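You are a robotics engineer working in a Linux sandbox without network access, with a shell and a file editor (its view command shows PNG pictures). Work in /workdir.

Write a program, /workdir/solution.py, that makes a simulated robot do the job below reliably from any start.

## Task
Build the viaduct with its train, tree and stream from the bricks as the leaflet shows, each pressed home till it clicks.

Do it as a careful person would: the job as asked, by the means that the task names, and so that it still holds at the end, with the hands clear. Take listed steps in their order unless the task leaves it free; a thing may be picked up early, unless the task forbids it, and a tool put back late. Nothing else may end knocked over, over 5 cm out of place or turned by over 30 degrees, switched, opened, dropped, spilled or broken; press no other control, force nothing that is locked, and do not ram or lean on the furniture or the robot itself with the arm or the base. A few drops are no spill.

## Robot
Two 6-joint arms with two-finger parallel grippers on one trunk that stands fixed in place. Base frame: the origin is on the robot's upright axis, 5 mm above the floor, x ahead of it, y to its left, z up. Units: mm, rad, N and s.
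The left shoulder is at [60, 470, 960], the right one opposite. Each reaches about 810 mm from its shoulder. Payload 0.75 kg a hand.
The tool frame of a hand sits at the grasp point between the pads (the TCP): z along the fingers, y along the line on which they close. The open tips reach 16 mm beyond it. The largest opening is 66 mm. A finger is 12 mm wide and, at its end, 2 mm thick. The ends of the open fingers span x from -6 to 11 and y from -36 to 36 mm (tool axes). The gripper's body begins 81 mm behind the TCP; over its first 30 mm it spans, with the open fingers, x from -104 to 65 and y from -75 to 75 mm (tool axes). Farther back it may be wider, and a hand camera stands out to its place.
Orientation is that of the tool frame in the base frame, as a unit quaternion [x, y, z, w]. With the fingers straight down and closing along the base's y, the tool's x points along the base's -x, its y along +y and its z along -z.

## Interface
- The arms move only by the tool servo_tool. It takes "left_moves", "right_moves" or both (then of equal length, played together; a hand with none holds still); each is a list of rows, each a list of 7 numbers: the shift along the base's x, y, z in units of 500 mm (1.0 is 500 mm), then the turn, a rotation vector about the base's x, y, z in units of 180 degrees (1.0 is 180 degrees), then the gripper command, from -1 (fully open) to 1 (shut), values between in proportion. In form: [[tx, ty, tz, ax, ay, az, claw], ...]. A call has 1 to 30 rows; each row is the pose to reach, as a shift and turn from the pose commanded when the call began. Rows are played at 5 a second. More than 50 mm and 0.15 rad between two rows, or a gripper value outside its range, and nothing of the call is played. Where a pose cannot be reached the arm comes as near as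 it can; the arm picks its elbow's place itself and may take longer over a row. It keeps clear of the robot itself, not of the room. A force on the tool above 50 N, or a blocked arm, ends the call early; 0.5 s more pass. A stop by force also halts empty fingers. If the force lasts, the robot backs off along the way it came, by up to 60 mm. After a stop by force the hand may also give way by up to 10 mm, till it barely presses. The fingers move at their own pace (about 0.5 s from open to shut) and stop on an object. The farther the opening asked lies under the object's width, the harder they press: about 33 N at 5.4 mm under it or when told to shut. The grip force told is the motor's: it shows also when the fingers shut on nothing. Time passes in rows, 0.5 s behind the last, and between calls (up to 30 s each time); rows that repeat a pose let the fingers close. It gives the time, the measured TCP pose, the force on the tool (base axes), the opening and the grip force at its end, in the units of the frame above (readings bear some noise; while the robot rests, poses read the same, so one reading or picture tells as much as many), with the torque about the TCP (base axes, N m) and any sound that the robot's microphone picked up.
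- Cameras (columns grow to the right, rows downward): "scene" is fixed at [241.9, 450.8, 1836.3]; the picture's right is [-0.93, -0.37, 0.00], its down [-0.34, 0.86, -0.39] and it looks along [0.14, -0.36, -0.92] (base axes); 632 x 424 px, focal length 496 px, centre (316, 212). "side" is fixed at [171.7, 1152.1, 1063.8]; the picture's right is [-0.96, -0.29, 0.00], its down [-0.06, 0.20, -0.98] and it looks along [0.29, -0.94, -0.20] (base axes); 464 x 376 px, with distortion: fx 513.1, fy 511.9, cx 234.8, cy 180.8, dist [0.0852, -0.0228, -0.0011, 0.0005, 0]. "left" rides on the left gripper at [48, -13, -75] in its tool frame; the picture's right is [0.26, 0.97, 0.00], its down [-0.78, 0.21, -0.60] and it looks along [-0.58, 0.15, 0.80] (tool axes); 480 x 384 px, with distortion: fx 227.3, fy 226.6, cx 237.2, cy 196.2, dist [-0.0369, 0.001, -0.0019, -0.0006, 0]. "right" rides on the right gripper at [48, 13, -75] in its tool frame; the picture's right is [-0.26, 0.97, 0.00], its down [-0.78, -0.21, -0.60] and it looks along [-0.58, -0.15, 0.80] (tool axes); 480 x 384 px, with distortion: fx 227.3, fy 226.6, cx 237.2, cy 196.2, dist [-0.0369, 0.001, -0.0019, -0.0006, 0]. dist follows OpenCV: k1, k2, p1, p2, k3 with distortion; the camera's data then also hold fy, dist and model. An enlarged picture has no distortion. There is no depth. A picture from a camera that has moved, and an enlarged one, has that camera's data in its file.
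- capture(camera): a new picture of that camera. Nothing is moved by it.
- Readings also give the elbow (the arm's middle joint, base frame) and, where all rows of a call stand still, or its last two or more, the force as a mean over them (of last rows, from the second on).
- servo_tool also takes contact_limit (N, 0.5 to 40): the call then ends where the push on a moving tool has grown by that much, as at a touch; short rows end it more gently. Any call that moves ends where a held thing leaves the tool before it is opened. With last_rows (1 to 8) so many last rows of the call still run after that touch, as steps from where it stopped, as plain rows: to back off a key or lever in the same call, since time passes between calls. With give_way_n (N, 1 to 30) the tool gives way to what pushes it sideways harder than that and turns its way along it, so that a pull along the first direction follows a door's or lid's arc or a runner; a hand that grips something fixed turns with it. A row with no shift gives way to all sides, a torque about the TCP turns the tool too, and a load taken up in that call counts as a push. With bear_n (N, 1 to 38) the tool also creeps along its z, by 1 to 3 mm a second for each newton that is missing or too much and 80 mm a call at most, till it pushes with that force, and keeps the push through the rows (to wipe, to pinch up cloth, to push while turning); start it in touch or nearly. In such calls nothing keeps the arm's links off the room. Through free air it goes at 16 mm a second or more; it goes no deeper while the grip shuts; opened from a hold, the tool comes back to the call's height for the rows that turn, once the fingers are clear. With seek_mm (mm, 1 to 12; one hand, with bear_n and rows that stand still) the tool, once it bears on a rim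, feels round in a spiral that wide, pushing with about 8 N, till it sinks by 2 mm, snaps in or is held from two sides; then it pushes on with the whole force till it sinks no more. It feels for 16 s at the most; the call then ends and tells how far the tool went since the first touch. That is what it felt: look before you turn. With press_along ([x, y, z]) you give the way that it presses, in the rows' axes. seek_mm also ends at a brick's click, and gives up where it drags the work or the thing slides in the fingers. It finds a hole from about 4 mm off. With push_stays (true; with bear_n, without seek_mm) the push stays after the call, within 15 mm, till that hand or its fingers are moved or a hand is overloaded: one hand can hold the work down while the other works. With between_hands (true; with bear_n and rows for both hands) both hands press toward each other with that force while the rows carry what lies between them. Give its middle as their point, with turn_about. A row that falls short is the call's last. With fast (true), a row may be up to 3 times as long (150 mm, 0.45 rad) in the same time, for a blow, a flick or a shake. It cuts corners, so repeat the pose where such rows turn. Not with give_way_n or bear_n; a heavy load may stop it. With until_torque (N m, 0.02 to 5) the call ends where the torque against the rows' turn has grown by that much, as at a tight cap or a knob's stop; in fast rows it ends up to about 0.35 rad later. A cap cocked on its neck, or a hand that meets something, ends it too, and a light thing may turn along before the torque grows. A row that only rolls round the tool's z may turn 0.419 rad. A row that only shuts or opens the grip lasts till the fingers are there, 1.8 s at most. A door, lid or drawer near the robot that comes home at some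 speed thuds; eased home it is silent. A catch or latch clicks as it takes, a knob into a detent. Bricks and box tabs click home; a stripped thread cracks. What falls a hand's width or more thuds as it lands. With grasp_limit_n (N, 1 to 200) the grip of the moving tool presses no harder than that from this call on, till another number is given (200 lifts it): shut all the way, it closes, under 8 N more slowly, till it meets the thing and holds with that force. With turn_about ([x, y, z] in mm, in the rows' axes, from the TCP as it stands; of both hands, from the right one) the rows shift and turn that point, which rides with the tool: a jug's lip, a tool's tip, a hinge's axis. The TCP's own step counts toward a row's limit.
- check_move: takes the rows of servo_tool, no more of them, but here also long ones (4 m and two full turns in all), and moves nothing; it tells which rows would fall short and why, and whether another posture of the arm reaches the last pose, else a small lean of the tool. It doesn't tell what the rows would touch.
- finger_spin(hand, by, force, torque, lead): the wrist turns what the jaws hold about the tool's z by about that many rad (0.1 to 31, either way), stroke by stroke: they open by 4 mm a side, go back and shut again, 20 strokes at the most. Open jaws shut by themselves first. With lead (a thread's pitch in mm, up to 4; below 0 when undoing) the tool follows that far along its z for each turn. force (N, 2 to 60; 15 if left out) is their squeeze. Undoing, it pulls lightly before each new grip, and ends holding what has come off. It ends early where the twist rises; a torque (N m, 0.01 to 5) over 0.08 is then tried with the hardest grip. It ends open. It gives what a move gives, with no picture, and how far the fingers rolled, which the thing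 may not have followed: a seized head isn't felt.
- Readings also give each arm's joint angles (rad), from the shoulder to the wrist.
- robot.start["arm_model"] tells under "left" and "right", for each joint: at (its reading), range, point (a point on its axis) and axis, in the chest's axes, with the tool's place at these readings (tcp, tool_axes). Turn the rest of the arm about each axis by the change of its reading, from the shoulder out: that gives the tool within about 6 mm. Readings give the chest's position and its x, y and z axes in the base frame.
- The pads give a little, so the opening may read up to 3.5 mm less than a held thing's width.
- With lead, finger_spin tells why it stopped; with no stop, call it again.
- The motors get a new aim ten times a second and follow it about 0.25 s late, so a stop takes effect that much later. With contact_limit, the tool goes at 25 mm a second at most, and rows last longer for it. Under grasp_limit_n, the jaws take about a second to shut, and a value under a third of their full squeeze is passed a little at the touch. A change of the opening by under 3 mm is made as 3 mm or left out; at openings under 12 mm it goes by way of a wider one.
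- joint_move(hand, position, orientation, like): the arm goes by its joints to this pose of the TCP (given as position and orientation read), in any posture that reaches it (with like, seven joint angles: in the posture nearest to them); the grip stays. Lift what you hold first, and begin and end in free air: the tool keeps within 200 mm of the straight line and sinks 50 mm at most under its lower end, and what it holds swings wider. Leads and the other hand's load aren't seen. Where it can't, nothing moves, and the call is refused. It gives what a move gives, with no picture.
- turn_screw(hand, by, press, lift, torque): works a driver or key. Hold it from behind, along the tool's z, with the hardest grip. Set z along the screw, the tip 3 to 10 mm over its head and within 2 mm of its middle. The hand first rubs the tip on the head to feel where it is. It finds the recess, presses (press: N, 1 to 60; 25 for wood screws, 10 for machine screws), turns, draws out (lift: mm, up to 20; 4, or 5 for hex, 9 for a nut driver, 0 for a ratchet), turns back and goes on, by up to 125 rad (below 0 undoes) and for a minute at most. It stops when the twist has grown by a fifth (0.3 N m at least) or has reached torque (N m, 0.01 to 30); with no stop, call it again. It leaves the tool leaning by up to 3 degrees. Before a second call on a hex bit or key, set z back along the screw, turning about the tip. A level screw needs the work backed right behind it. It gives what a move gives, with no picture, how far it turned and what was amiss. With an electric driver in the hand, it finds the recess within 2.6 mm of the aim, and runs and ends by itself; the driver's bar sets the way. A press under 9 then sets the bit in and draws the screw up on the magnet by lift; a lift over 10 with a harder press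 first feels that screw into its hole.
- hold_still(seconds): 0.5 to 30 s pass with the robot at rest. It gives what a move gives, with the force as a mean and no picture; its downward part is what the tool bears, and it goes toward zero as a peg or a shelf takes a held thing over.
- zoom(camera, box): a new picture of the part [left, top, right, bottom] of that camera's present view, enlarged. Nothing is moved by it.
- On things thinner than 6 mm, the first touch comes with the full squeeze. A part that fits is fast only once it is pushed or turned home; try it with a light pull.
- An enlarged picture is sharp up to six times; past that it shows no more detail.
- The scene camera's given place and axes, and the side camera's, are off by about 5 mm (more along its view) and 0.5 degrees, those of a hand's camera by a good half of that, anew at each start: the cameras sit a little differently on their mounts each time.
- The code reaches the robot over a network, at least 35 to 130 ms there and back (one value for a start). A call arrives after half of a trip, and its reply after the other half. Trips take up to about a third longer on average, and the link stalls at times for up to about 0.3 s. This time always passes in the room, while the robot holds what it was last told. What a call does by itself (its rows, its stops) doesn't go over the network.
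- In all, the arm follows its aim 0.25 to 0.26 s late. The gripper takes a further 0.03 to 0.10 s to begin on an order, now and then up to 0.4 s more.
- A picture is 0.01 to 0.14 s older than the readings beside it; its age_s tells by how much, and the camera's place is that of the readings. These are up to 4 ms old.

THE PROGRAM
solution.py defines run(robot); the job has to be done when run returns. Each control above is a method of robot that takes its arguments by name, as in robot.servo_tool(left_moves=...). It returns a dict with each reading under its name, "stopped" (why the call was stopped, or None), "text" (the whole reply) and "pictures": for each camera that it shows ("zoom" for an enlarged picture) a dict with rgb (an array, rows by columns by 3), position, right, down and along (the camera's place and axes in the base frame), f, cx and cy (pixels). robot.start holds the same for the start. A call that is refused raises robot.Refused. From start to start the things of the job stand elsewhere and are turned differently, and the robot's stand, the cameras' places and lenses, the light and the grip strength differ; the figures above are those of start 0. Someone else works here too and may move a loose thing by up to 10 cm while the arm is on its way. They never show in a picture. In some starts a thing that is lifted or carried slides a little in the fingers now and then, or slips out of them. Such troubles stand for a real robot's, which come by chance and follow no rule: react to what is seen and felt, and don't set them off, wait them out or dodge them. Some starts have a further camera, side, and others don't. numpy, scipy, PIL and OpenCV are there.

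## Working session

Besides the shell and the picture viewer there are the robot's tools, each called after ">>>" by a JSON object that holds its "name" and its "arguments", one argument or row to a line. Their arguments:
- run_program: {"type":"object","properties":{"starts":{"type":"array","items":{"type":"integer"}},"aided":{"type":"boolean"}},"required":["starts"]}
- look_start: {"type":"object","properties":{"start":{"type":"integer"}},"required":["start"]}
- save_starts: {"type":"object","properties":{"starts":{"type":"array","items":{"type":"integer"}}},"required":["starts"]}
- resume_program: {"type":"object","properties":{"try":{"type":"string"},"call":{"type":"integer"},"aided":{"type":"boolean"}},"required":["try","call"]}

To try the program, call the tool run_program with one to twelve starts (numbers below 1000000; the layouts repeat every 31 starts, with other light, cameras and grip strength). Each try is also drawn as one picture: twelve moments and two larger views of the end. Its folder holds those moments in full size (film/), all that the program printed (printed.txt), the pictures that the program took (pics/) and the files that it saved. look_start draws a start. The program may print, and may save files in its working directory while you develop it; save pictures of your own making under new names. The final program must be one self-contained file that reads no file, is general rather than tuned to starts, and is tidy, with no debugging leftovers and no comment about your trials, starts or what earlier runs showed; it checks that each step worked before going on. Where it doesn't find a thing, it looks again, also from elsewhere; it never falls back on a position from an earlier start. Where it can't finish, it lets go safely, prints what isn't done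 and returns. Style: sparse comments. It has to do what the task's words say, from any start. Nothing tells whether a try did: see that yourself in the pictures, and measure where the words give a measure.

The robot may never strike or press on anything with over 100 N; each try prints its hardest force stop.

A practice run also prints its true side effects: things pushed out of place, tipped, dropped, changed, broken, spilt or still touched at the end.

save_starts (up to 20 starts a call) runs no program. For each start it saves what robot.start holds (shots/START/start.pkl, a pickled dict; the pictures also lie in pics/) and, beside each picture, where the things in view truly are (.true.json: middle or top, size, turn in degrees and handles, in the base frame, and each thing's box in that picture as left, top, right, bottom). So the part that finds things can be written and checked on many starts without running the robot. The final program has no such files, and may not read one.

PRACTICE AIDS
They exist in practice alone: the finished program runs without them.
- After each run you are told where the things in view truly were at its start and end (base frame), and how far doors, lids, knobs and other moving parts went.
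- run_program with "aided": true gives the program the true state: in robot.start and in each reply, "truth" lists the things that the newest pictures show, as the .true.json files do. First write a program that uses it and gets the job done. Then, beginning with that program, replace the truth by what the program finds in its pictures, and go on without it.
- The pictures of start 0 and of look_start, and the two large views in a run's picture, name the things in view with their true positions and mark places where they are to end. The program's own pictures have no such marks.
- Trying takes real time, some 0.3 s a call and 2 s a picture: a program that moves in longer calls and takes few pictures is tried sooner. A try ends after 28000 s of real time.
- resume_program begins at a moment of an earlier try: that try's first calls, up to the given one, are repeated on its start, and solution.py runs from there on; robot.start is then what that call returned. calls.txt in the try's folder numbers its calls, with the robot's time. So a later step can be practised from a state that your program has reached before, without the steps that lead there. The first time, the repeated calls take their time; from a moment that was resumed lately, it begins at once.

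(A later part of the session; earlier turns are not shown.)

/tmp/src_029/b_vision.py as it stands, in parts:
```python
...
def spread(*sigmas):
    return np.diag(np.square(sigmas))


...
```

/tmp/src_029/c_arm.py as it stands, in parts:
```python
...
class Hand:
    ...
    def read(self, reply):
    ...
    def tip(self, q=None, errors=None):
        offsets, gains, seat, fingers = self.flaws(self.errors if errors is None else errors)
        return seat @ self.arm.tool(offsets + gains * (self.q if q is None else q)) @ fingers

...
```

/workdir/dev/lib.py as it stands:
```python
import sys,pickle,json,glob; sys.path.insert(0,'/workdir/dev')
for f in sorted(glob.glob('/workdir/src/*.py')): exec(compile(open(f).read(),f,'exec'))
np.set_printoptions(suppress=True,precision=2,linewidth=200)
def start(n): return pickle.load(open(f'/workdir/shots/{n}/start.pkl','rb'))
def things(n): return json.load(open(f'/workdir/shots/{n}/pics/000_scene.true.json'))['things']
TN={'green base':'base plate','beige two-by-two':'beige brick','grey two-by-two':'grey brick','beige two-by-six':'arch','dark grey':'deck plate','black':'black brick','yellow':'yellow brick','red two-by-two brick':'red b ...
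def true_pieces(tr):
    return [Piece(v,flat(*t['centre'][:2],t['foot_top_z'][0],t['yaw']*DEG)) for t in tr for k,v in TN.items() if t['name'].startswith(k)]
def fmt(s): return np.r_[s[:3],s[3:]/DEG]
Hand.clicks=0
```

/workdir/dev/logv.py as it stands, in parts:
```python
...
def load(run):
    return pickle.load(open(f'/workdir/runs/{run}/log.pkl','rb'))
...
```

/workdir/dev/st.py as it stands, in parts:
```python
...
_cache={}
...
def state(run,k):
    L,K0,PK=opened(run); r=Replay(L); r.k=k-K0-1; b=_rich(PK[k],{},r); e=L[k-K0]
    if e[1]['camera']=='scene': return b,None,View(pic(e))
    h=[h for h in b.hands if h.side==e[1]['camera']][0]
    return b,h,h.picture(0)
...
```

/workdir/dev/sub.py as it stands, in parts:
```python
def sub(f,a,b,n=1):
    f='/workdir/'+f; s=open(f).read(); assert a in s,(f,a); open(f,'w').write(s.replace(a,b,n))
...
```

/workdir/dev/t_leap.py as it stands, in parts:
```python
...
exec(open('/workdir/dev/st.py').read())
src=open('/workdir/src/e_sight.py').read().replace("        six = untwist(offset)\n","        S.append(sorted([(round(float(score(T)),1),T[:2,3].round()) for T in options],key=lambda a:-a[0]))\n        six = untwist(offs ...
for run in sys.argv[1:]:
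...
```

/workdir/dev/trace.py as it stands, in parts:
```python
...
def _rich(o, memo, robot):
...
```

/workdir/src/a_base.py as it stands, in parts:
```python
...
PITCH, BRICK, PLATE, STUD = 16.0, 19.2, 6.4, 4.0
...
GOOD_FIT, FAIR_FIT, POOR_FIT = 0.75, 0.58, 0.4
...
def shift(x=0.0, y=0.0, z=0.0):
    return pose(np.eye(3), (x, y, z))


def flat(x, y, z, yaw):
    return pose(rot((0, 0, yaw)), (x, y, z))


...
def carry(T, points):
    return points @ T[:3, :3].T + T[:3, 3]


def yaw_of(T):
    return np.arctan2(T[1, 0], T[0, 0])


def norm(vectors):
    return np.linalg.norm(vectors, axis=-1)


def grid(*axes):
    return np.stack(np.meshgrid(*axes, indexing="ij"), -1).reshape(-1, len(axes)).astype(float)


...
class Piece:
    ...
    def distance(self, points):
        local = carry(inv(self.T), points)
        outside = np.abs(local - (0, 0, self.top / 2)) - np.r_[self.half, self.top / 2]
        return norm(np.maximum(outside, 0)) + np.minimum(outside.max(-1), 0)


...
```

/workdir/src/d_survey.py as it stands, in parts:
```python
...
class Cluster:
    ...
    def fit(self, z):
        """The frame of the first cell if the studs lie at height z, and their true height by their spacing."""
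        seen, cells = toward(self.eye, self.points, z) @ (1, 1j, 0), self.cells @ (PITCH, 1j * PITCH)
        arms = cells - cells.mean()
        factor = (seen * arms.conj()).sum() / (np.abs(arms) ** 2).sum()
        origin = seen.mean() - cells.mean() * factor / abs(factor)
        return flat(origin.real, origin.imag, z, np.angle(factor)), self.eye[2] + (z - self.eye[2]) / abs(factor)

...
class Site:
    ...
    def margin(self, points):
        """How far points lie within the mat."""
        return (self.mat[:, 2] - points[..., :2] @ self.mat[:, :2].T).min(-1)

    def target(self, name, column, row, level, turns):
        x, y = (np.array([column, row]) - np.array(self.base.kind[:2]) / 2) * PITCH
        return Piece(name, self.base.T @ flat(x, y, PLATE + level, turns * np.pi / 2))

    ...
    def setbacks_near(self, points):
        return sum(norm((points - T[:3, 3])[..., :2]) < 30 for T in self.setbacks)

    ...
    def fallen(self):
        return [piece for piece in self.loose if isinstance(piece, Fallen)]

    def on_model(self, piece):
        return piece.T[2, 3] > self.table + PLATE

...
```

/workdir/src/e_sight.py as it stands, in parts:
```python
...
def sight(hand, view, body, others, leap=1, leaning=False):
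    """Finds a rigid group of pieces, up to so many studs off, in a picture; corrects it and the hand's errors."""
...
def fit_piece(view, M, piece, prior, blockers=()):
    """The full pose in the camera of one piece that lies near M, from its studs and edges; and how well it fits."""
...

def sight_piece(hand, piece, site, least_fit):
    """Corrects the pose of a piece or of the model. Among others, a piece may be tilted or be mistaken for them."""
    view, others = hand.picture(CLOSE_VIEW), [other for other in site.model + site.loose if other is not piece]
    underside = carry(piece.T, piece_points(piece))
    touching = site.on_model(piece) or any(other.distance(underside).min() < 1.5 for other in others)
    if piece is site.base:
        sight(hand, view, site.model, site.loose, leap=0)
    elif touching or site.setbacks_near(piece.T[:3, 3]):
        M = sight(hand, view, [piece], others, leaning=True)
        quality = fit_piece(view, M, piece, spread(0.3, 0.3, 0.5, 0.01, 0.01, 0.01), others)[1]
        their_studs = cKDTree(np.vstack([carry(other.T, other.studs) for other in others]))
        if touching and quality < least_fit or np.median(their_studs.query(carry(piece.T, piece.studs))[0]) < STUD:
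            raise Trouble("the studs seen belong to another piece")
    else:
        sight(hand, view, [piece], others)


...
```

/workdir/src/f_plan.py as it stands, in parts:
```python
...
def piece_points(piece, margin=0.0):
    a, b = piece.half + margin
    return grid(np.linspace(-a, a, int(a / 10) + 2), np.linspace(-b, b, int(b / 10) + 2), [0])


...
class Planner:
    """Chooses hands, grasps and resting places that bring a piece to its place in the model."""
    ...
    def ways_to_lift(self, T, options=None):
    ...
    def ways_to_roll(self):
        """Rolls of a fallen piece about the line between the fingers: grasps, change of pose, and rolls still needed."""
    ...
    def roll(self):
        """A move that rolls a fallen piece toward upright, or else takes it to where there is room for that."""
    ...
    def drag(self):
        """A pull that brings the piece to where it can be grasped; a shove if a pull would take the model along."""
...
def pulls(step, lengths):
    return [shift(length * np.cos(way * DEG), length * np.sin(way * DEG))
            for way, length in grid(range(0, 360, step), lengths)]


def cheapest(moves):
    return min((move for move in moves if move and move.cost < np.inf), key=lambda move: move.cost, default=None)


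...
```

```bash
cd /workdir && cat src/d_survey.py
```

```text
# ---------------------------------------------------------------- finding the pieces

class Cluster:
    """Stud tops on one square lattice, as seen from an eye and projected on a level plane."""

    def __init__(self, points, strengths, yaw, eye):
        self.points, self.strengths, self.yaw, self.eye = points, strengths, yaw, eye
        local = (points - points[norm(points - points.mean(0)).argmin()]) @ rot((0, 0, yaw))[:, :2]
        pitch = np.median(cKDTree(local).query(local, 2)[0][:, 1])
        self.cells = np.round(local / pitch)
        self.cells -= self.cells.min(0)

    def fit(self, z):
        """The frame of the first cell if the studs lie at height z, and their true height by their spacing."""
        seen, cells = toward(self.eye, self.points, z) @ (1, 1j, 0), self.cells @ (PITCH, 1j * PITCH)
        arms = cells - cells.mean()
        factor = (seen * arms.conj()).sum() / (np.abs(arms) ** 2).sum()
        origin = seen.mean() - cells.mean() * factor / abs(factor)
        return flat(origin.real, origin.imag, z, np.angle(factor)), self.eye[2] + (z - self.eye[2]) / abs(factor)

    def placements(self, piece, floor):
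        """All poses of a piece standing on the floor that put some of its studs on this lattice."""
        frame = self.fit(floor + piece.top)[0]
        for quarter in range(4):
            turn = flat(0, 0, 0, quarter * np.pi / 2)
            studs = carry(turn, piece.studs)
            slack = np.round(self.cells.max(0) - np.ptp(studs[:, :2], axis=0) / PITCH)
            for cell in grid(*[np.arange(min(n, 0), max(n, 0) + 1) for n in slack]):
                yield frame @ shift(*(np.r_[cell * PITCH, 0] - studs.min(0))) @ turn

    def agreement(self, piece):
        """Studs found less studs missing or left over."""
        studs = carry(piece.T, piece.studs)
        on_piece = cKDTree(studs).query(toward(self.eye, self.points, studs[0, 2]))[0] < 5
        return np.where(on_piece, 1, -1) @ self.strengths - 0.6 * (len(studs) - on_piece.sum())


def clusters_of(points, strengths, eye, tolerance):
    if len(points) < 2:
        return []
    pairs = cKDTree(points).query_pairs(PITCH * (1 + tolerance), output_type="ndarray")
    links = (points[pairs[:, 1]] - points[pairs[:, 0]]) @ (1, 1j, 0)
    keep = np.abs(links) > PITCH * (1 - tolerance)
    for _ in range(2):
        pairs, links = pairs[keep], links[keep]
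        joined = np.zeros((len(points),) * 2, bool)
        joined[tuple(pairs.T)] = True
        count, labels = connected_components(joined, directed=False)
        fourfold, means = np.exp(4j * np.angle(links)), np.zeros(count, complex)
        np.add.at(means, labels[pairs[:, 0]], fourfold * strengths[pairs].prod(1))
        keep = np.abs(np.angle(fourfold * means[labels[pairs[:, 0]]].conj())) < 6 * tolerance
    return [Cluster(points[labels == k], strengths[labels == k], np.angle(means[k]) / 4, eye)
            for k in np.flatnonzero(means)]


def gather_rings(views, z):
    """The stud tops near height z in pictures from one place, without doubles."""
    points, strengths = [], []
    for view in views:
        corners = view.on_plane(inv(view.T), grid((0, view.size[0]), (0, view.size[1])), z)[:, :2]
        low, high = np.maximum(corners.min(0), WORKSPACE[0]), np.minimum(corners.max(0), WORKSPACE[1])
        found = view.rings(inv(view.T), z, low, np.maximum(high, low + 50), step=0.45, least=0.64)
        points.append(found[0])
        strengths.append(found[1])
    points, strengths = np.vstack(points), np.concatenate(strengths)
    rivals = cKDTree(points).query_ball_point(points, 6)
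    best = [k for k, near in enumerate(rivals) if near[strengths[near].argmax()] == k]
    return points[best], strengths[best]


def colour_at(view, points):
    seen = carry(inv(view.T), points)
    shown = seen[view.shows(seen)]
    return np.median(sample(view.log, view.pixels(shown)), 0) if len(shown) else np.zeros(3)


def colour_of(view, piece):
    middle, reach = piece.studs.mean(0) - (0, 0, STUD / 2), np.ptp(piece.studs, axis=0) / 2 + 3
    return colour_at(view, carry(piece.T, middle + grid(np.linspace(-1, 1, 7), np.linspace(-1, 1, 7), [0]) * reach))


def colour_gap(seen, known, shading=0.3):
    """How unlike two logarithmic colours are, in hue and in lightness."""
    seen, known = np.exp(seen), np.exp(known)
    hue = norm(seen / norm(seen)[..., None] - known / norm(known)[..., None])
    return np.hypot(hue / 0.07, np.log(norm(seen) / norm(known)) / shading)


def top_gap(seen, known):
    """Like colour_gap, for a glossy top that may also mirror a lamp."""
    glare = np.linspace(0, 1, 12) ** 2
    return (colour_gap(seen, np.log(np.exp(2.2 * known) + np.outer(glare, GLARE ** 2.2)) / 2.2, 0.18) + 2 * glare ** 0.3).min()


def outline_strength(views, piece):
    view = min(views, key=lambda v: np.abs(v.pixels((inv(v.T) @ piece.T)[:3, 3]) / v.size - 0.5).max())
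    M = inv(view.T) @ piece.T
    return view.edge_near(*normals_of(view, M, *piece.edges(inv(M)[:3, 3])), 2.0)[1].mean()


def identify(clusters, names, views, overview, tint, site):
    """Gives the names to the clusters that suit them best in studs, colour, height and by what is known."""
    costs, pieces = np.full((len(names), len(clusters) + len(names)), 7.0), {}
    for name in set(names):
        sought = Piece(name, None)
        for k, cluster in enumerate(clusters):
            if 2 * len(cluster.cells) <= len(sought.studs):
                continue
            by_spacing = cluster.fit(site.table + sought.top)[1] - sought.top
            floor = min(site.floors(cluster.eye, cluster.points.mean(0), sought.top), key=lambda z: abs(z - by_spacing))
            options = [Piece(name, T) for T in cluster.placements(sought, floor)]
            piece = max(options, key=cluster.agreement)
            if cluster.agreement(piece) > 0:
                options = [p for p in options if cluster.agreement(p) > cluster.agreement(piece) - 1e-6]
                piece = max(options, key=lambda p: outline_strength(views, p))
            leeway = (cluster.eye[2] - floor) * (0.004 + 0.012 / norm((cluster.cells - cluster.cells.mean(0)).ravel()))
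            costs[np.array(names) == name, k] = (
                6 * (1 - cluster.agreement(piece) / cluster.strengths.sum()) + 3 / cluster.strengths.sum()
                + top_gap(colour_of(overview, piece) - tint, piece.colour)
                + min(abs(by_spacing - floor) / (leeway + 2), 3)
                + (floor > site.table) * (1.5 + site.setbacks_near(piece.T[:3, 3]))
                - 3 * any(old.name == name and norm((old.T - piece.T)[:2, 3]) < 10 for old in site.remembered))
            pieces[name, k] = piece
    return [pieces[names[i], k] for i, k in zip(*linear_sum_assignment(costs)) if (names[i], k) in pieces]


def silhouette(view, T, piece):
    mask = np.zeros_like(view.clear)
    for solid in piece.solids():
        pixels = 8 * view.pixels(carry(inv(view.T) @ T, solid))
        cv2.fillConvexPoly(mask, cv2.convexHull(pixels.round().astype(np.int32)), 1, shift=3)
    return mask


def oddness(image, ground, covered, scale):
    """How unlike the ground around it each pixel on or beside that ground is."""
    gap, span = colour_gap(image, cv2.mean(image, np.uint8(ground & ~covered))[:3]), (int(90 * scale),) * 2
    for _ in range(3):
        weight = (ground & ~covered) / (1 + gap ** 2) + 1e-6
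        gap = colour_gap(image, cv2.blur(image * weight[..., None], span) / cv2.blur(weight, span)[..., None], 0.4)
    return np.where(cv2.dilate(np.uint8(ground), None, iterations=int(4 * scale) + 1), gap, np.inf)


def edge_agreement(view, fallen):
    M, six = inv(view.T) @ fallen.T, np.zeros(6)
    points, directions = fallen.itself.edges(inv(M @ fallen.inner)[:3, 3])
    for reach in (2.5, 1.0):
        marks = edge_marks(view, M @ twist(six), carry(fallen.inner, points), directions @ fallen.inner[:3, :3].T, reach)
        six = fit_pose(view, M, marks, spread(2, 2, 0.01, 0.02, 0.02, 0.05), six, (4, 2))[0]
    return np.exp(-(misfit(view, M @ twist(six), marks) / 0.5) ** 2).sum() / len(points)


def match_fallen(view, likeness, name, spot):
    """The way of lying near a spot that best suits the pixels that look like the piece, and their edges; or None."""
    M, piece, options = inv(view.T), Piece(name, None), []
    middle = carry(M, spot[None])
    pixel, radius = view.pixels(middle)[0], (norm(piece.half) + 1.4 * piece.half[0]) * view.K[0, 0] / middle[0, 2]
    near = cv2.circle(0 * view.clear, pixel.astype(int).tolist(), int(radius), 1, cv2.FILLED)
    spectrum = cv2.dft(np.float32(near * (likeness + 1) - 1))
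    turns = [(90, 0, 0), (270, 0, 0), (0, 90, 0), (0, 180, 0), (0, 270, 0), (0, 138, 0)]
    for turn in turns[:5 + (piece.kind.shape == "slope")]:
        fits = []
        for yaw in np.arange(0, 360, 5) * DEG:
            fallen = Fallen(name, flat(*spot, yaw), np.array(turn) * DEG)
            mask = silhouette(view, fallen.T @ fallen.inner, piece)
            overlap = cv2.idft(cv2.mulSpectrums(spectrum, cv2.dft(mask), 0, conjB=True), flags=cv2.DFT_SCALE)
            _, score, _, step = cv2.minMaxLoc(overlap)
            step = (step + view.size // 2) % view.size - view.size // 2
            fallen.T[:3, 3] = view.on_plane(M, [pixel + step], spot[2])
            if score > 0.25 * mask.sum():
                fits.append((np.log(score), fallen))
        options += sorted(fits, key=lambda fit: -fit[0])[:2]
    return max(options, key=lambda fit: fit[0] + 0.4 * edge_agreement(view, fit[1]), default=(0, None))[1]


def find_mat(view, pieces):
    """The sides of the mat that the pieces lie on, as rows of outward direction and distance; the far side first."""
    middles = np.array([piece.T[:3, 3] for piece in pieces])
    M, steps = inv(view.T), np.arange(-500, 500, 2.0)
    between = (middles[:, None] + middles).reshape(-1, 3) / 2
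    difference = view.log - np.median(sample(view.log, view.pixels(carry(M, between))), 0)
    unlike = np.tanh(np.hypot(difference.std(2) / 0.2, difference.mean(2) / 2))
    options = []
    for angle in np.arange(-30, 30, 0.4) * DEG:
        frame = flat(*middles.mean(0), angle)
        image, local = view.from_above(unlike, M @ frame, 0, (-500, -500), (500, 500), 2.0), carry(inv(frame), middles)
        sides = []
        for axis, sign in ((0, 1), (0, -1), (1, 1), (1, -1)):
            beside = (steps > local[:, 1 - axis].min()) & (steps < local[:, 1 - axis].max())
            profile = np.percentile(image.compress(beside, axis), 35, axis)
            inner, outer = np.roll(profile, 2 * sign), np.roll(profile, -2 * sign)
            beyond = sign * steps - (sign * local[:, axis]).max()
            rise = (outer - inner) * (np.abs(beyond - 50) < 60)
            k = (rise / (inner + 0.5)).argmax()
            rise = np.gradient(profile * sign)[k - 3:k + 4].clip(1e-6) ** 2
            edge = frame[:2, 3] @ frame[:2, axis] + np.average(steps[k - 3:k + 4], weights=rise)
            sides.append(np.r_[sign * frame[:2, axis], sign * edge, rise.sum()])
        options.append(np.array(sides))
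    return max(options, key=lambda sides: np.sqrt(sides[:, 3]).sum())[:, :3]


def workspace(step, z):
    return grid(*[np.arange(low, high + 1, step) for low, high in zip(*WORKSPACE)], [z])


def scene_zoom(robot, box):
    return View(robot.zoom(camera="scene", box=box)["pictures"]["zoom"])


def tiles(overview, z):
    """Parts of a picture that cover the workspace, small enough to show studs when enlarged."""
    spots, eye = workspace(20, z), overview.T[:3, 3]
    spots = carry(inv(overview.T), spots[norm(spots - eye) < 1.65 * (eye[2] - z)])
    spots = spots[overview.shows(spots)]
    zoom = np.clip(1.6 * np.median(spots[:, 2]) / overview.K[0, 0], 1, 6)
    pixels = overview.pixels(spots)
    step = overview.size / zoom - 8
    cells = np.unique((pixels - pixels.min(0)) // step, axis=0)
    return [overview.box(middle, zoom) for middle in pixels.min(0) + (cells + 0.5) * step]


class Site:
    """What is known of the table, the model on its base plate and the loose pieces."""

    def __init__(self, table):
        self.table, self.base = table, Piece("base plate", None)
        self.model, self.loose, self.remembered = [self.base], [], []
        self.to_do, self.setbacks = STEPS, []
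        self.home = self.spots = self.mat = self.mat_colour = None

    def margin(self, points):
        """How far points lie within the mat."""
        return (self.mat[:, 2] - points[..., :2] @ self.mat[:, :2].T).min(-1)

    def target(self, name, column, row, level, turns):
        x, y = (np.array([column, row]) - np.array(self.base.kind[:2]) / 2) * PITCH
        return Piece(name, self.base.T @ flat(x, y, PLATE + level, turns * np.pi / 2))

    def joints(self, target):
        """Where the underside of a piece takes in studs of the model, in its own frame."""
        studs = np.vstack([carry(inv(target.T) @ piece.T, piece.studs) for piece in self.model])
        return studs[(np.abs(studs - (0, 0, STUD)) < np.r_[target.half, 1]).all(1)] * (1, 1, 0)

    def free_side(self, target):
        """The direction, in a piece's own frame, away from the parts of the model that it must pass closely."""
        away = np.zeros(2)
        for side in np.r_[np.eye(2), -np.eye(2)]:
            beside = carry(target.T, grid(*(side * (target.half + 3))[:, None], np.arange(STUD + 1, 60, 5)))
            away -= side * any(piece.distance(beside).min() < 0 for piece in self.model)
        return away

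    def relief(self, without, daring=0.0):
        pieces = [piece for piece in self.model + self.loose if piece not in without]
        return Relief(pieces, self.table, self.mat[0] + (0, 0, LEAFLET_GAP + daring), self.setbacks)

    def add(self, piece, T):
        piece.T, piece.seat = T, inv(self.base.T) @ T
        self.loose.remove(piece)
        self.model.append(piece)
        self.to_do, self.setbacks = self.to_do[1:], []

    def take_back(self, T):
        self.loose.append(Piece(self.model.pop().name, T))
        self.to_do = STEPS[len(self.model) - 1:]

    def move_model(self, T):
        for piece in self.model:
            piece.T = T @ piece.seat

    def find_model(self, cluster, rings, overview):
        tree, before = cKDTree(rings), self.base.T

        def score(T):
            self.move_model(T)
            studs = carry(T, self.base.studs)
            met = tree.query(studs[in_sight(overview, overview.T, studs, self.model)])[0] < 3
            return met.sum() - 0.5 * (~met).sum() + (0 if before is None else 5 * T[:2, 0] @ before[:2, 0])

        self.move_model(max(cluster.placements(self.base, self.table), key=score))

    def strangers(self, points, eye):
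        """Which of the ring centres belong neither to the model's studs nor to a known loose piece."""
        studs, on_table = carry(self.base.T, open_studs(self.model)), toward(eye, points, self.table)
        studs = studs[~np.any([piece.hides(eye, studs, -2) for piece in self.model], 0)]
        strange = cKDTree(toward(eye, studs, self.table)).query(on_table)[0] > 4
        for piece in self.loose:
            strange &= ~piece.hides(eye, on_table, 6)
        return strange

    def floors(self, eye, point, height):
        """The lowest and the highest level that a piece may rest on, if its middle at a height is seen at this point."""
        def level(part):
            z = part.T[2, 3] + part.top
            return z if part.distance(toward(eye, point, z + height) - (0, 0, height + 1)) < 5 else self.table

        beneath = [part for part in self.model if part.hides(eye, toward(eye, point, self.table + height), -2)]
        return max(map(level, [self.base] + beneath)), max(map(level, self.model))

    def setbacks_near(self, points):
        return sum(norm((points - T[:3, 3])[..., :2]) < 30 for T in self.setbacks)

    def missing(self):
        wanted = Counter(entry[0] for entry in self.to_do)
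        return list((wanted - Counter(piece.name for piece in self.loose)).elements())

    def fallen(self):
        return [piece for piece in self.loose if isinstance(piece, Fallen)]

    def on_model(self, piece):
        return piece.T[2, 3] > self.table + PLATE

    def find_upright(self, overview, views, points, strengths):
        """Adds the pieces, missing or taken as fallen, whose studs are among these rings; gives the colour cast."""
        fallen, eye = self.fallen(), overview.T[:3, 3]
        self.loose = known = [piece for piece in self.loose if piece not in fallen]
        names, free = self.missing(), self.strangers(points, eye)
        clusters, tint = clusters_of(points[free], strengths[free], eye, 0.11), np.zeros(3)
        for _ in range(3):
            self.loose = known + identify(clusters, names, views, overview, tint, self)
            shown = [piece for piece in self.loose + [self.base] if overview.shows((inv(overview.T) @ piece.T)[:3, 3])]
            tint = np.median([colour_of(overview, piece) - piece.colour for piece in shown] or [tint], 0)
        self.loose += [piece for piece in fallen if piece.name in self.missing()]
        return tint

    def likeness(self, view, name, where_covered):
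        """For each pixel, from -1 to 1, whether it looks more like a piece than like the ground around it."""
        image = cv2.GaussianBlur(view.log, (0, 0), 0.8) - colour_at(view, self.spots) + self.mat_colour
        places = view.on_plane(inv(view.T), grid(*map(range, view.clear.shape))[:, ::-1], self.table)
        on_mat, on_base = self.margin(places).reshape(view.clear.shape) > 0, silhouette(view, self.base.T, self.base) > 0
        known = np.max([silhouette(view, piece.T, piece) for piece in self.loose + self.model[1:]] + [0 * view.clear], 0)
        known, scale = cv2.dilate(known, None) > 0, view.scale(self.home[:3, 3])
        odd = np.min([oddness(image, ground, known, scale) for ground in (on_base, on_mat & ~on_base, ~on_mat)], 0)
        # Glare may change a piece's colour, so what stands out strongly counts whatever its colour.
        likeness = np.tanh(np.minimum(odd, 4) - np.minimum(colour_gap(image, Piece(name, None).colour, 0.8), 2.8))
        green = image[..., 1] - image[..., ::2].max(-1) > 0.3
        return np.where(known, where_covered, np.where(green, -1, likeness))

    def find_fallen(self, robot, overview, name):
        """Looks for a piece by its colour and outline, least where the fingers have missed it."""
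        M, eye, likeness = inv(overview.T), overview.T[:3, 3], self.likeness(overview, name, -1) + 1
        spots, scale = workspace(3, self.table + BRICK / 2), overview.scale(self.home[:3, 3])
        spots = spots[self.margin(spots) > -25]
        blobs = cv2.GaussianBlur(likeness, (0, 0), 8 * scale) - 1.5 * cv2.GaussianBlur(likeness, (0, 0), 40 * scale)
        doubts = 3 * (self.margin(spots) < 3) + self.setbacks_near(spots)
        for _ in range(3):
            if name in self.missing():
                spot = spots[(sample(blobs, overview.pixels(carry(M, spots))) * 0.7 ** doubts).argmax()]
                doubts += 9 * (norm(spots - spot) < 30)
                view = scene_zoom(robot, overview.box(overview.pixels(carry(M, spot)), 5))
                spot = toward(eye, spot, self.floors(eye, spot, BRICK / 2)[0] + BRICK / 2) - (0, 0, BRICK / 2)
                self.loose += filter(None, [match_fallen(view, self.likeness(view, name, -0.2), name, spot)])

    def survey(self, robot):
        """Finds the model and the loose pieces afresh with the scene camera; one that it cannot see stays as known."""
        overview = View(robot.capture(camera="scene")["pictures"]["scene"])
        eye, z = overview.T[:3, 3], self.table + BRICK
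        views = [scene_zoom(robot, box) for box in tiles(overview, z)]
        points, strengths = gather_rings(views, z)
        plate = max(clusters_of(points, strengths, eye, 0.07), key=lambda c: len(c.cells), default=None)
        if plate is None or len(plate.cells) < 14:
            raise Trouble("the base plate is not in sight")
        if self.home is None:
            self.table = plate.fit(z)[1] - self.base.top
        self.find_model(plate, toward(eye, points, self.table + self.base.top), overview)
        self.remembered = [piece for piece in self.loose if not piece.lost and piece not in self.fallen()]
        self.loose = []
        tint = self.find_upright(overview, views, points, strengths)
        for piece in self.remembered:
            if piece.name in self.missing() and all(norm((piece.T - other.T)[:2, 3]) > PITCH for other in self.loose):
                self.loose.append(piece)
        if self.home is None:
            self.lay_out(overview, tint)
        for name in self.missing():
            self.find_fallen(robot, overview, name)

    def lay_out(self, overview, tint):
        """Notes where the base plate belongs, where pieces may be laid down, and the mat's colour."""
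        self.home, self.mat = self.base.T, find_mat(overview, self.model + self.loose)
        spots = workspace(14, self.table)
        self.spots = spots[self.margin(spots) > 22]
        self.mat_colour = colour_at(overview, self.spots) - tint
```

```bash
cd /workdir && cat > /tmp/t1.py <<'E'
exec(open('/workdir/dev/sv.py').read().split("if sys.argv[0].endswith('sv.py')")[0]); import time
run='032_start133'
b=_rich([s for k,s in pickle.load(open(f'/workdir/runs/{run}/ck.pkl','rb')) if k==620][-1],{},None); s=b.site
p=s.fallen()[0]; print(p.half,p.height,(inv(s.base.T)@p.T).round(2), s.on_model(p))
for daring in (0,12):
    P=Planner(s,b.hands,p,s.target(*s.to_do[0]),daring)
    print('lift',[(round(m.cost,1),m.hand.side) for m in P.ways_to_lift(p.T)])
    print('rolls',[(round(l,2),len(list(P.ways_to_lift(p.T,o)))) for o,c,l in P.ways_to_roll()])
    print(P.roll(),P.drag())
    level = flat(*p.T[:2, 3], s.table, yaw_of(p.T))
    ends = [(pull, cheapest(P.ways_to_lift(pull @ level))) for pull in pulls(15, range(30, 151, 15)) if s.margin((pull @ level)[:2, 3]) > 22]
    print(len(ends), sum(e[1] is not None for e in ends))
E
python3 /tmp/t1.py
cat > /tmp/t2.py <<'E'
exec(open('/workdir/dev/st.py').read())
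run='032_start111'
for k in (263,):
    b,h,v=state(run,k); s=b.site; piece=s.loose[-1]; others=[o for o in s.model+s.loose if o is not piece]
    M=sight(h,v,[piece],others,leaning=True); T=piece.T
    for st in grid((-16,0,16),(-16,0,16)):
        piece.T=T@shift(*st)
        print(st, fit_piece(v,M@shift(*st),piece,spread(.3,.3,.5,.01,.01,.01),others)[1].round(2), fit_piece(v,M@shift(*st),piece,spread(1,1,2,.05,.05,.01),others)[1].round(2))
E
python3 /tmp/t2.py
```

```text
[18.35 15.8 ] 25.605092530561272 [[  0.75   0.66   0.    66.53]
 [ -0.66   0.75   0.   -10.65]
 [  0.     0.     1.    10.4 ]
 [  0.     0.     0.     1.  ]] True
lift []
rolls [(np.float64(0.26), 0), (np.float64(0.52), 0), (np.float64(0.78), 0), (np.float64(0.33), 0), (np.float64(0.59), 0), (np.float64(0.85), 0), (np.float64(1.67), 0), (np.float64(1.93), 0), (np.float64(2.19), 0), (np.float64(0.26), 0), (np.float64(0.52), 0), (np.float64(0.78), 0), (np.float64(0.26), 0), (np.float64(0.52), 0), (np.float64(0.78), 0), (np.float64(1.67), 0), (np.float64(1.93), 0), (np.float64(2.19), 0), (np.float64(0.33), 0), (np.float64(0.59), 0), (np.float64(0.85), 0), (np.float64(0.26), 0), (np.float64(0.52), 0), (np.float64(0.78), 0)]
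None None
165 58
lift []
rolls [(np.float64(0.26), 0), (np.float64(0.52), 0), (np.float64(0.78), 0), (np.float64(0.33), 0), (np.float64(0.59), 0), (np.float64(0.85), 0), (np.float64(1.67), 0), (np.float64(1.93), 0), (np.float64(2.19), 0), (np.float64(0.26), 0), (np.float64(0.52), 0), (np.float64(0.78), 0), (np.float64(0.26), 0), (np.float64(0.52), 0), (np.float64(0.78), 0), (np.float64(1.67), 0), (np.float64(1.93), 0), (np.float64(2.19), 0), (np.float64(0.33), 0), (np.float64(0.59), 0), (np.float64(0.85), 0), (np.float64(0.26), 0), (np.float64(0.52), 0), (np.float64(0.78), 0)]
None None
165 61
[-16. -16.] 0.42 0.51
[-16.   0.] 0.55 0.62
[-16.  16.] 0.49 0.52
[  0. -16.] 0.47 0.45
[0. 0.] 0.57 0.71
[ 0. 16.] 0.49 0.49
[ 16. -16.] 0.63 0.62
[16.  0.] 0.83 0.97
[16. 16.] 0.48 0.51
```

```bash
cd /workdir && cat dev/sub.py
python3 - <<'E'
exec(open('/workdir/dev/sub.py').read())
import re
p='/workdir/src/e_sight.py'; s=open(p).read()
old=s[s.index("        M = sight(hand, view, [piece], others, leaning=True)"):s.index("        their_studs =")]
new='''        M = sight(hand, view, [piece], others, leaning=True)
        piece.T, quality = best_on_lattice(view, M, piece, others)
'''
s=s.replace(old,new)
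s=s.replace('''def sight_piece(hand''','''def best_on_lattice(view, M, piece, blockers):
    """The pose, up to one stud from the piece's own, that fits the picture best; and how well."""
    prior, fits = spread(0.3, 0.3, 0.5, 0.01, 0.01, 0.01), []
    for step in PITCH * grid((-1, 0, 1), (-1, 0, 1)):
        moved = Piece(piece.name, piece.T @ shift(*step))
        fits.append((moved.T, fit_piece(view, M @ shift(*step), moved, prior, blockers)[1] - 0.12 * step.any()))
    return max(fits, key=lambda fit: fit[1])


def sight_piece(hand''')
open(p,'w').write(s)
E
cat > dev/t_lat.py <<'E'
# replay all sight_piece pictures of touching pieces and list lattice shifts
exec(open('/workdir/dev/st.py').read()); import glob,re
b0=best_on_lattice
def best_on_lattice(view,M,piece,bl):
    T,q=b0(view,M,piece,bl); q0=fit_piece(view,M,piece,spread(.3,.3,.5,.01,.01,.01),bl)[1]; d=(inv(piece.T)@T)[:2,3].round()
    print('%s:%d %s q%.2f %s'%(run[:3]+run[9:],k,piece.name[:6],q0,'' if not d.any() else '-> %s %.2f'%(d,q)),end=' | '); return T,q
for run in sys.argv[1:]:
    run=run.split('/')[-1]; _cache.clear()
    for l in open(f'/workdir/runs/{run}/trace.txt'):
        m=re.match(r'#(\d+)   sight (?!base)',l)
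        if m:
            k=int(m[1]); b,h,v=state(run,k); s=b.site; name=l.split('sight ')[1].split(' [')[0]
            piece=min((p for p in s.loose if p.name==name),key=lambda p:norm((p.T-h.tip())[:2,3]))
            others=[o for o in s.model+s.loose if o is not piece]; u=carry(piece.T,piece_points(piece))
            if s.on_model(piece) or any(o.distance(u).min()<1.5 for o in others) or s.setbacks_near(piece.T[:3,3]):
                try: sight_piece(h,piece,s,FAIR_FIT)
                except Trouble as e: print('T',end=' ')
E
python3 dev/t_lat.py runs/032_* runs/029_* 2>&1 | tail -20
```

```text
def sub(f,a,b,n=1):
    f='/workdir/'+f; s=open(f).read(); assert a in s,(f,a); open(f,'w').write(s.replace(a,b,n))
def between(f,a,b,new):
    f='/workdir/'+f; s=open(f).read(); i=s.index(a); j=s.index(b,i+1) if b else len(s); open(f,'w').write(s[:i]+new+s[j:])
Traceback (most recent call last):
  File "/workdir/dev/t_lat.py", line 16, in <module>
    try: sight_piece(h,piece,s,FAIR_FIT)
         ~~~~~~~~~~~^^^^^^^^^^^^^^^^^^^^
  File "/workdir/src/e_sight.py", line 136, in sight_piece
    view, others = hand.picture(CLOSE_VIEW), [other for other in site.model + site.loose if other is not piece]
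                   ~~~~~~~~~~~~^^^^^^^^^^^^
  File "/workdir/src/c_arm.py", line 233, in picture
    reply = self.robot.zoom(camera=self.side, box=box)
  File "/workdir/dev/replay.py", line 14, in call
    if e[0]!=name: raise Done(f'diverged at {s.k}: {e[0]} vs {name}')
                   ^^^^^^^^^^^^^^^^^^^^^^^^^^^^^^^^^^^^^^^^^^^^^^^^^^
replay.Done: diverged at 264: servo_tool vs zoom
```

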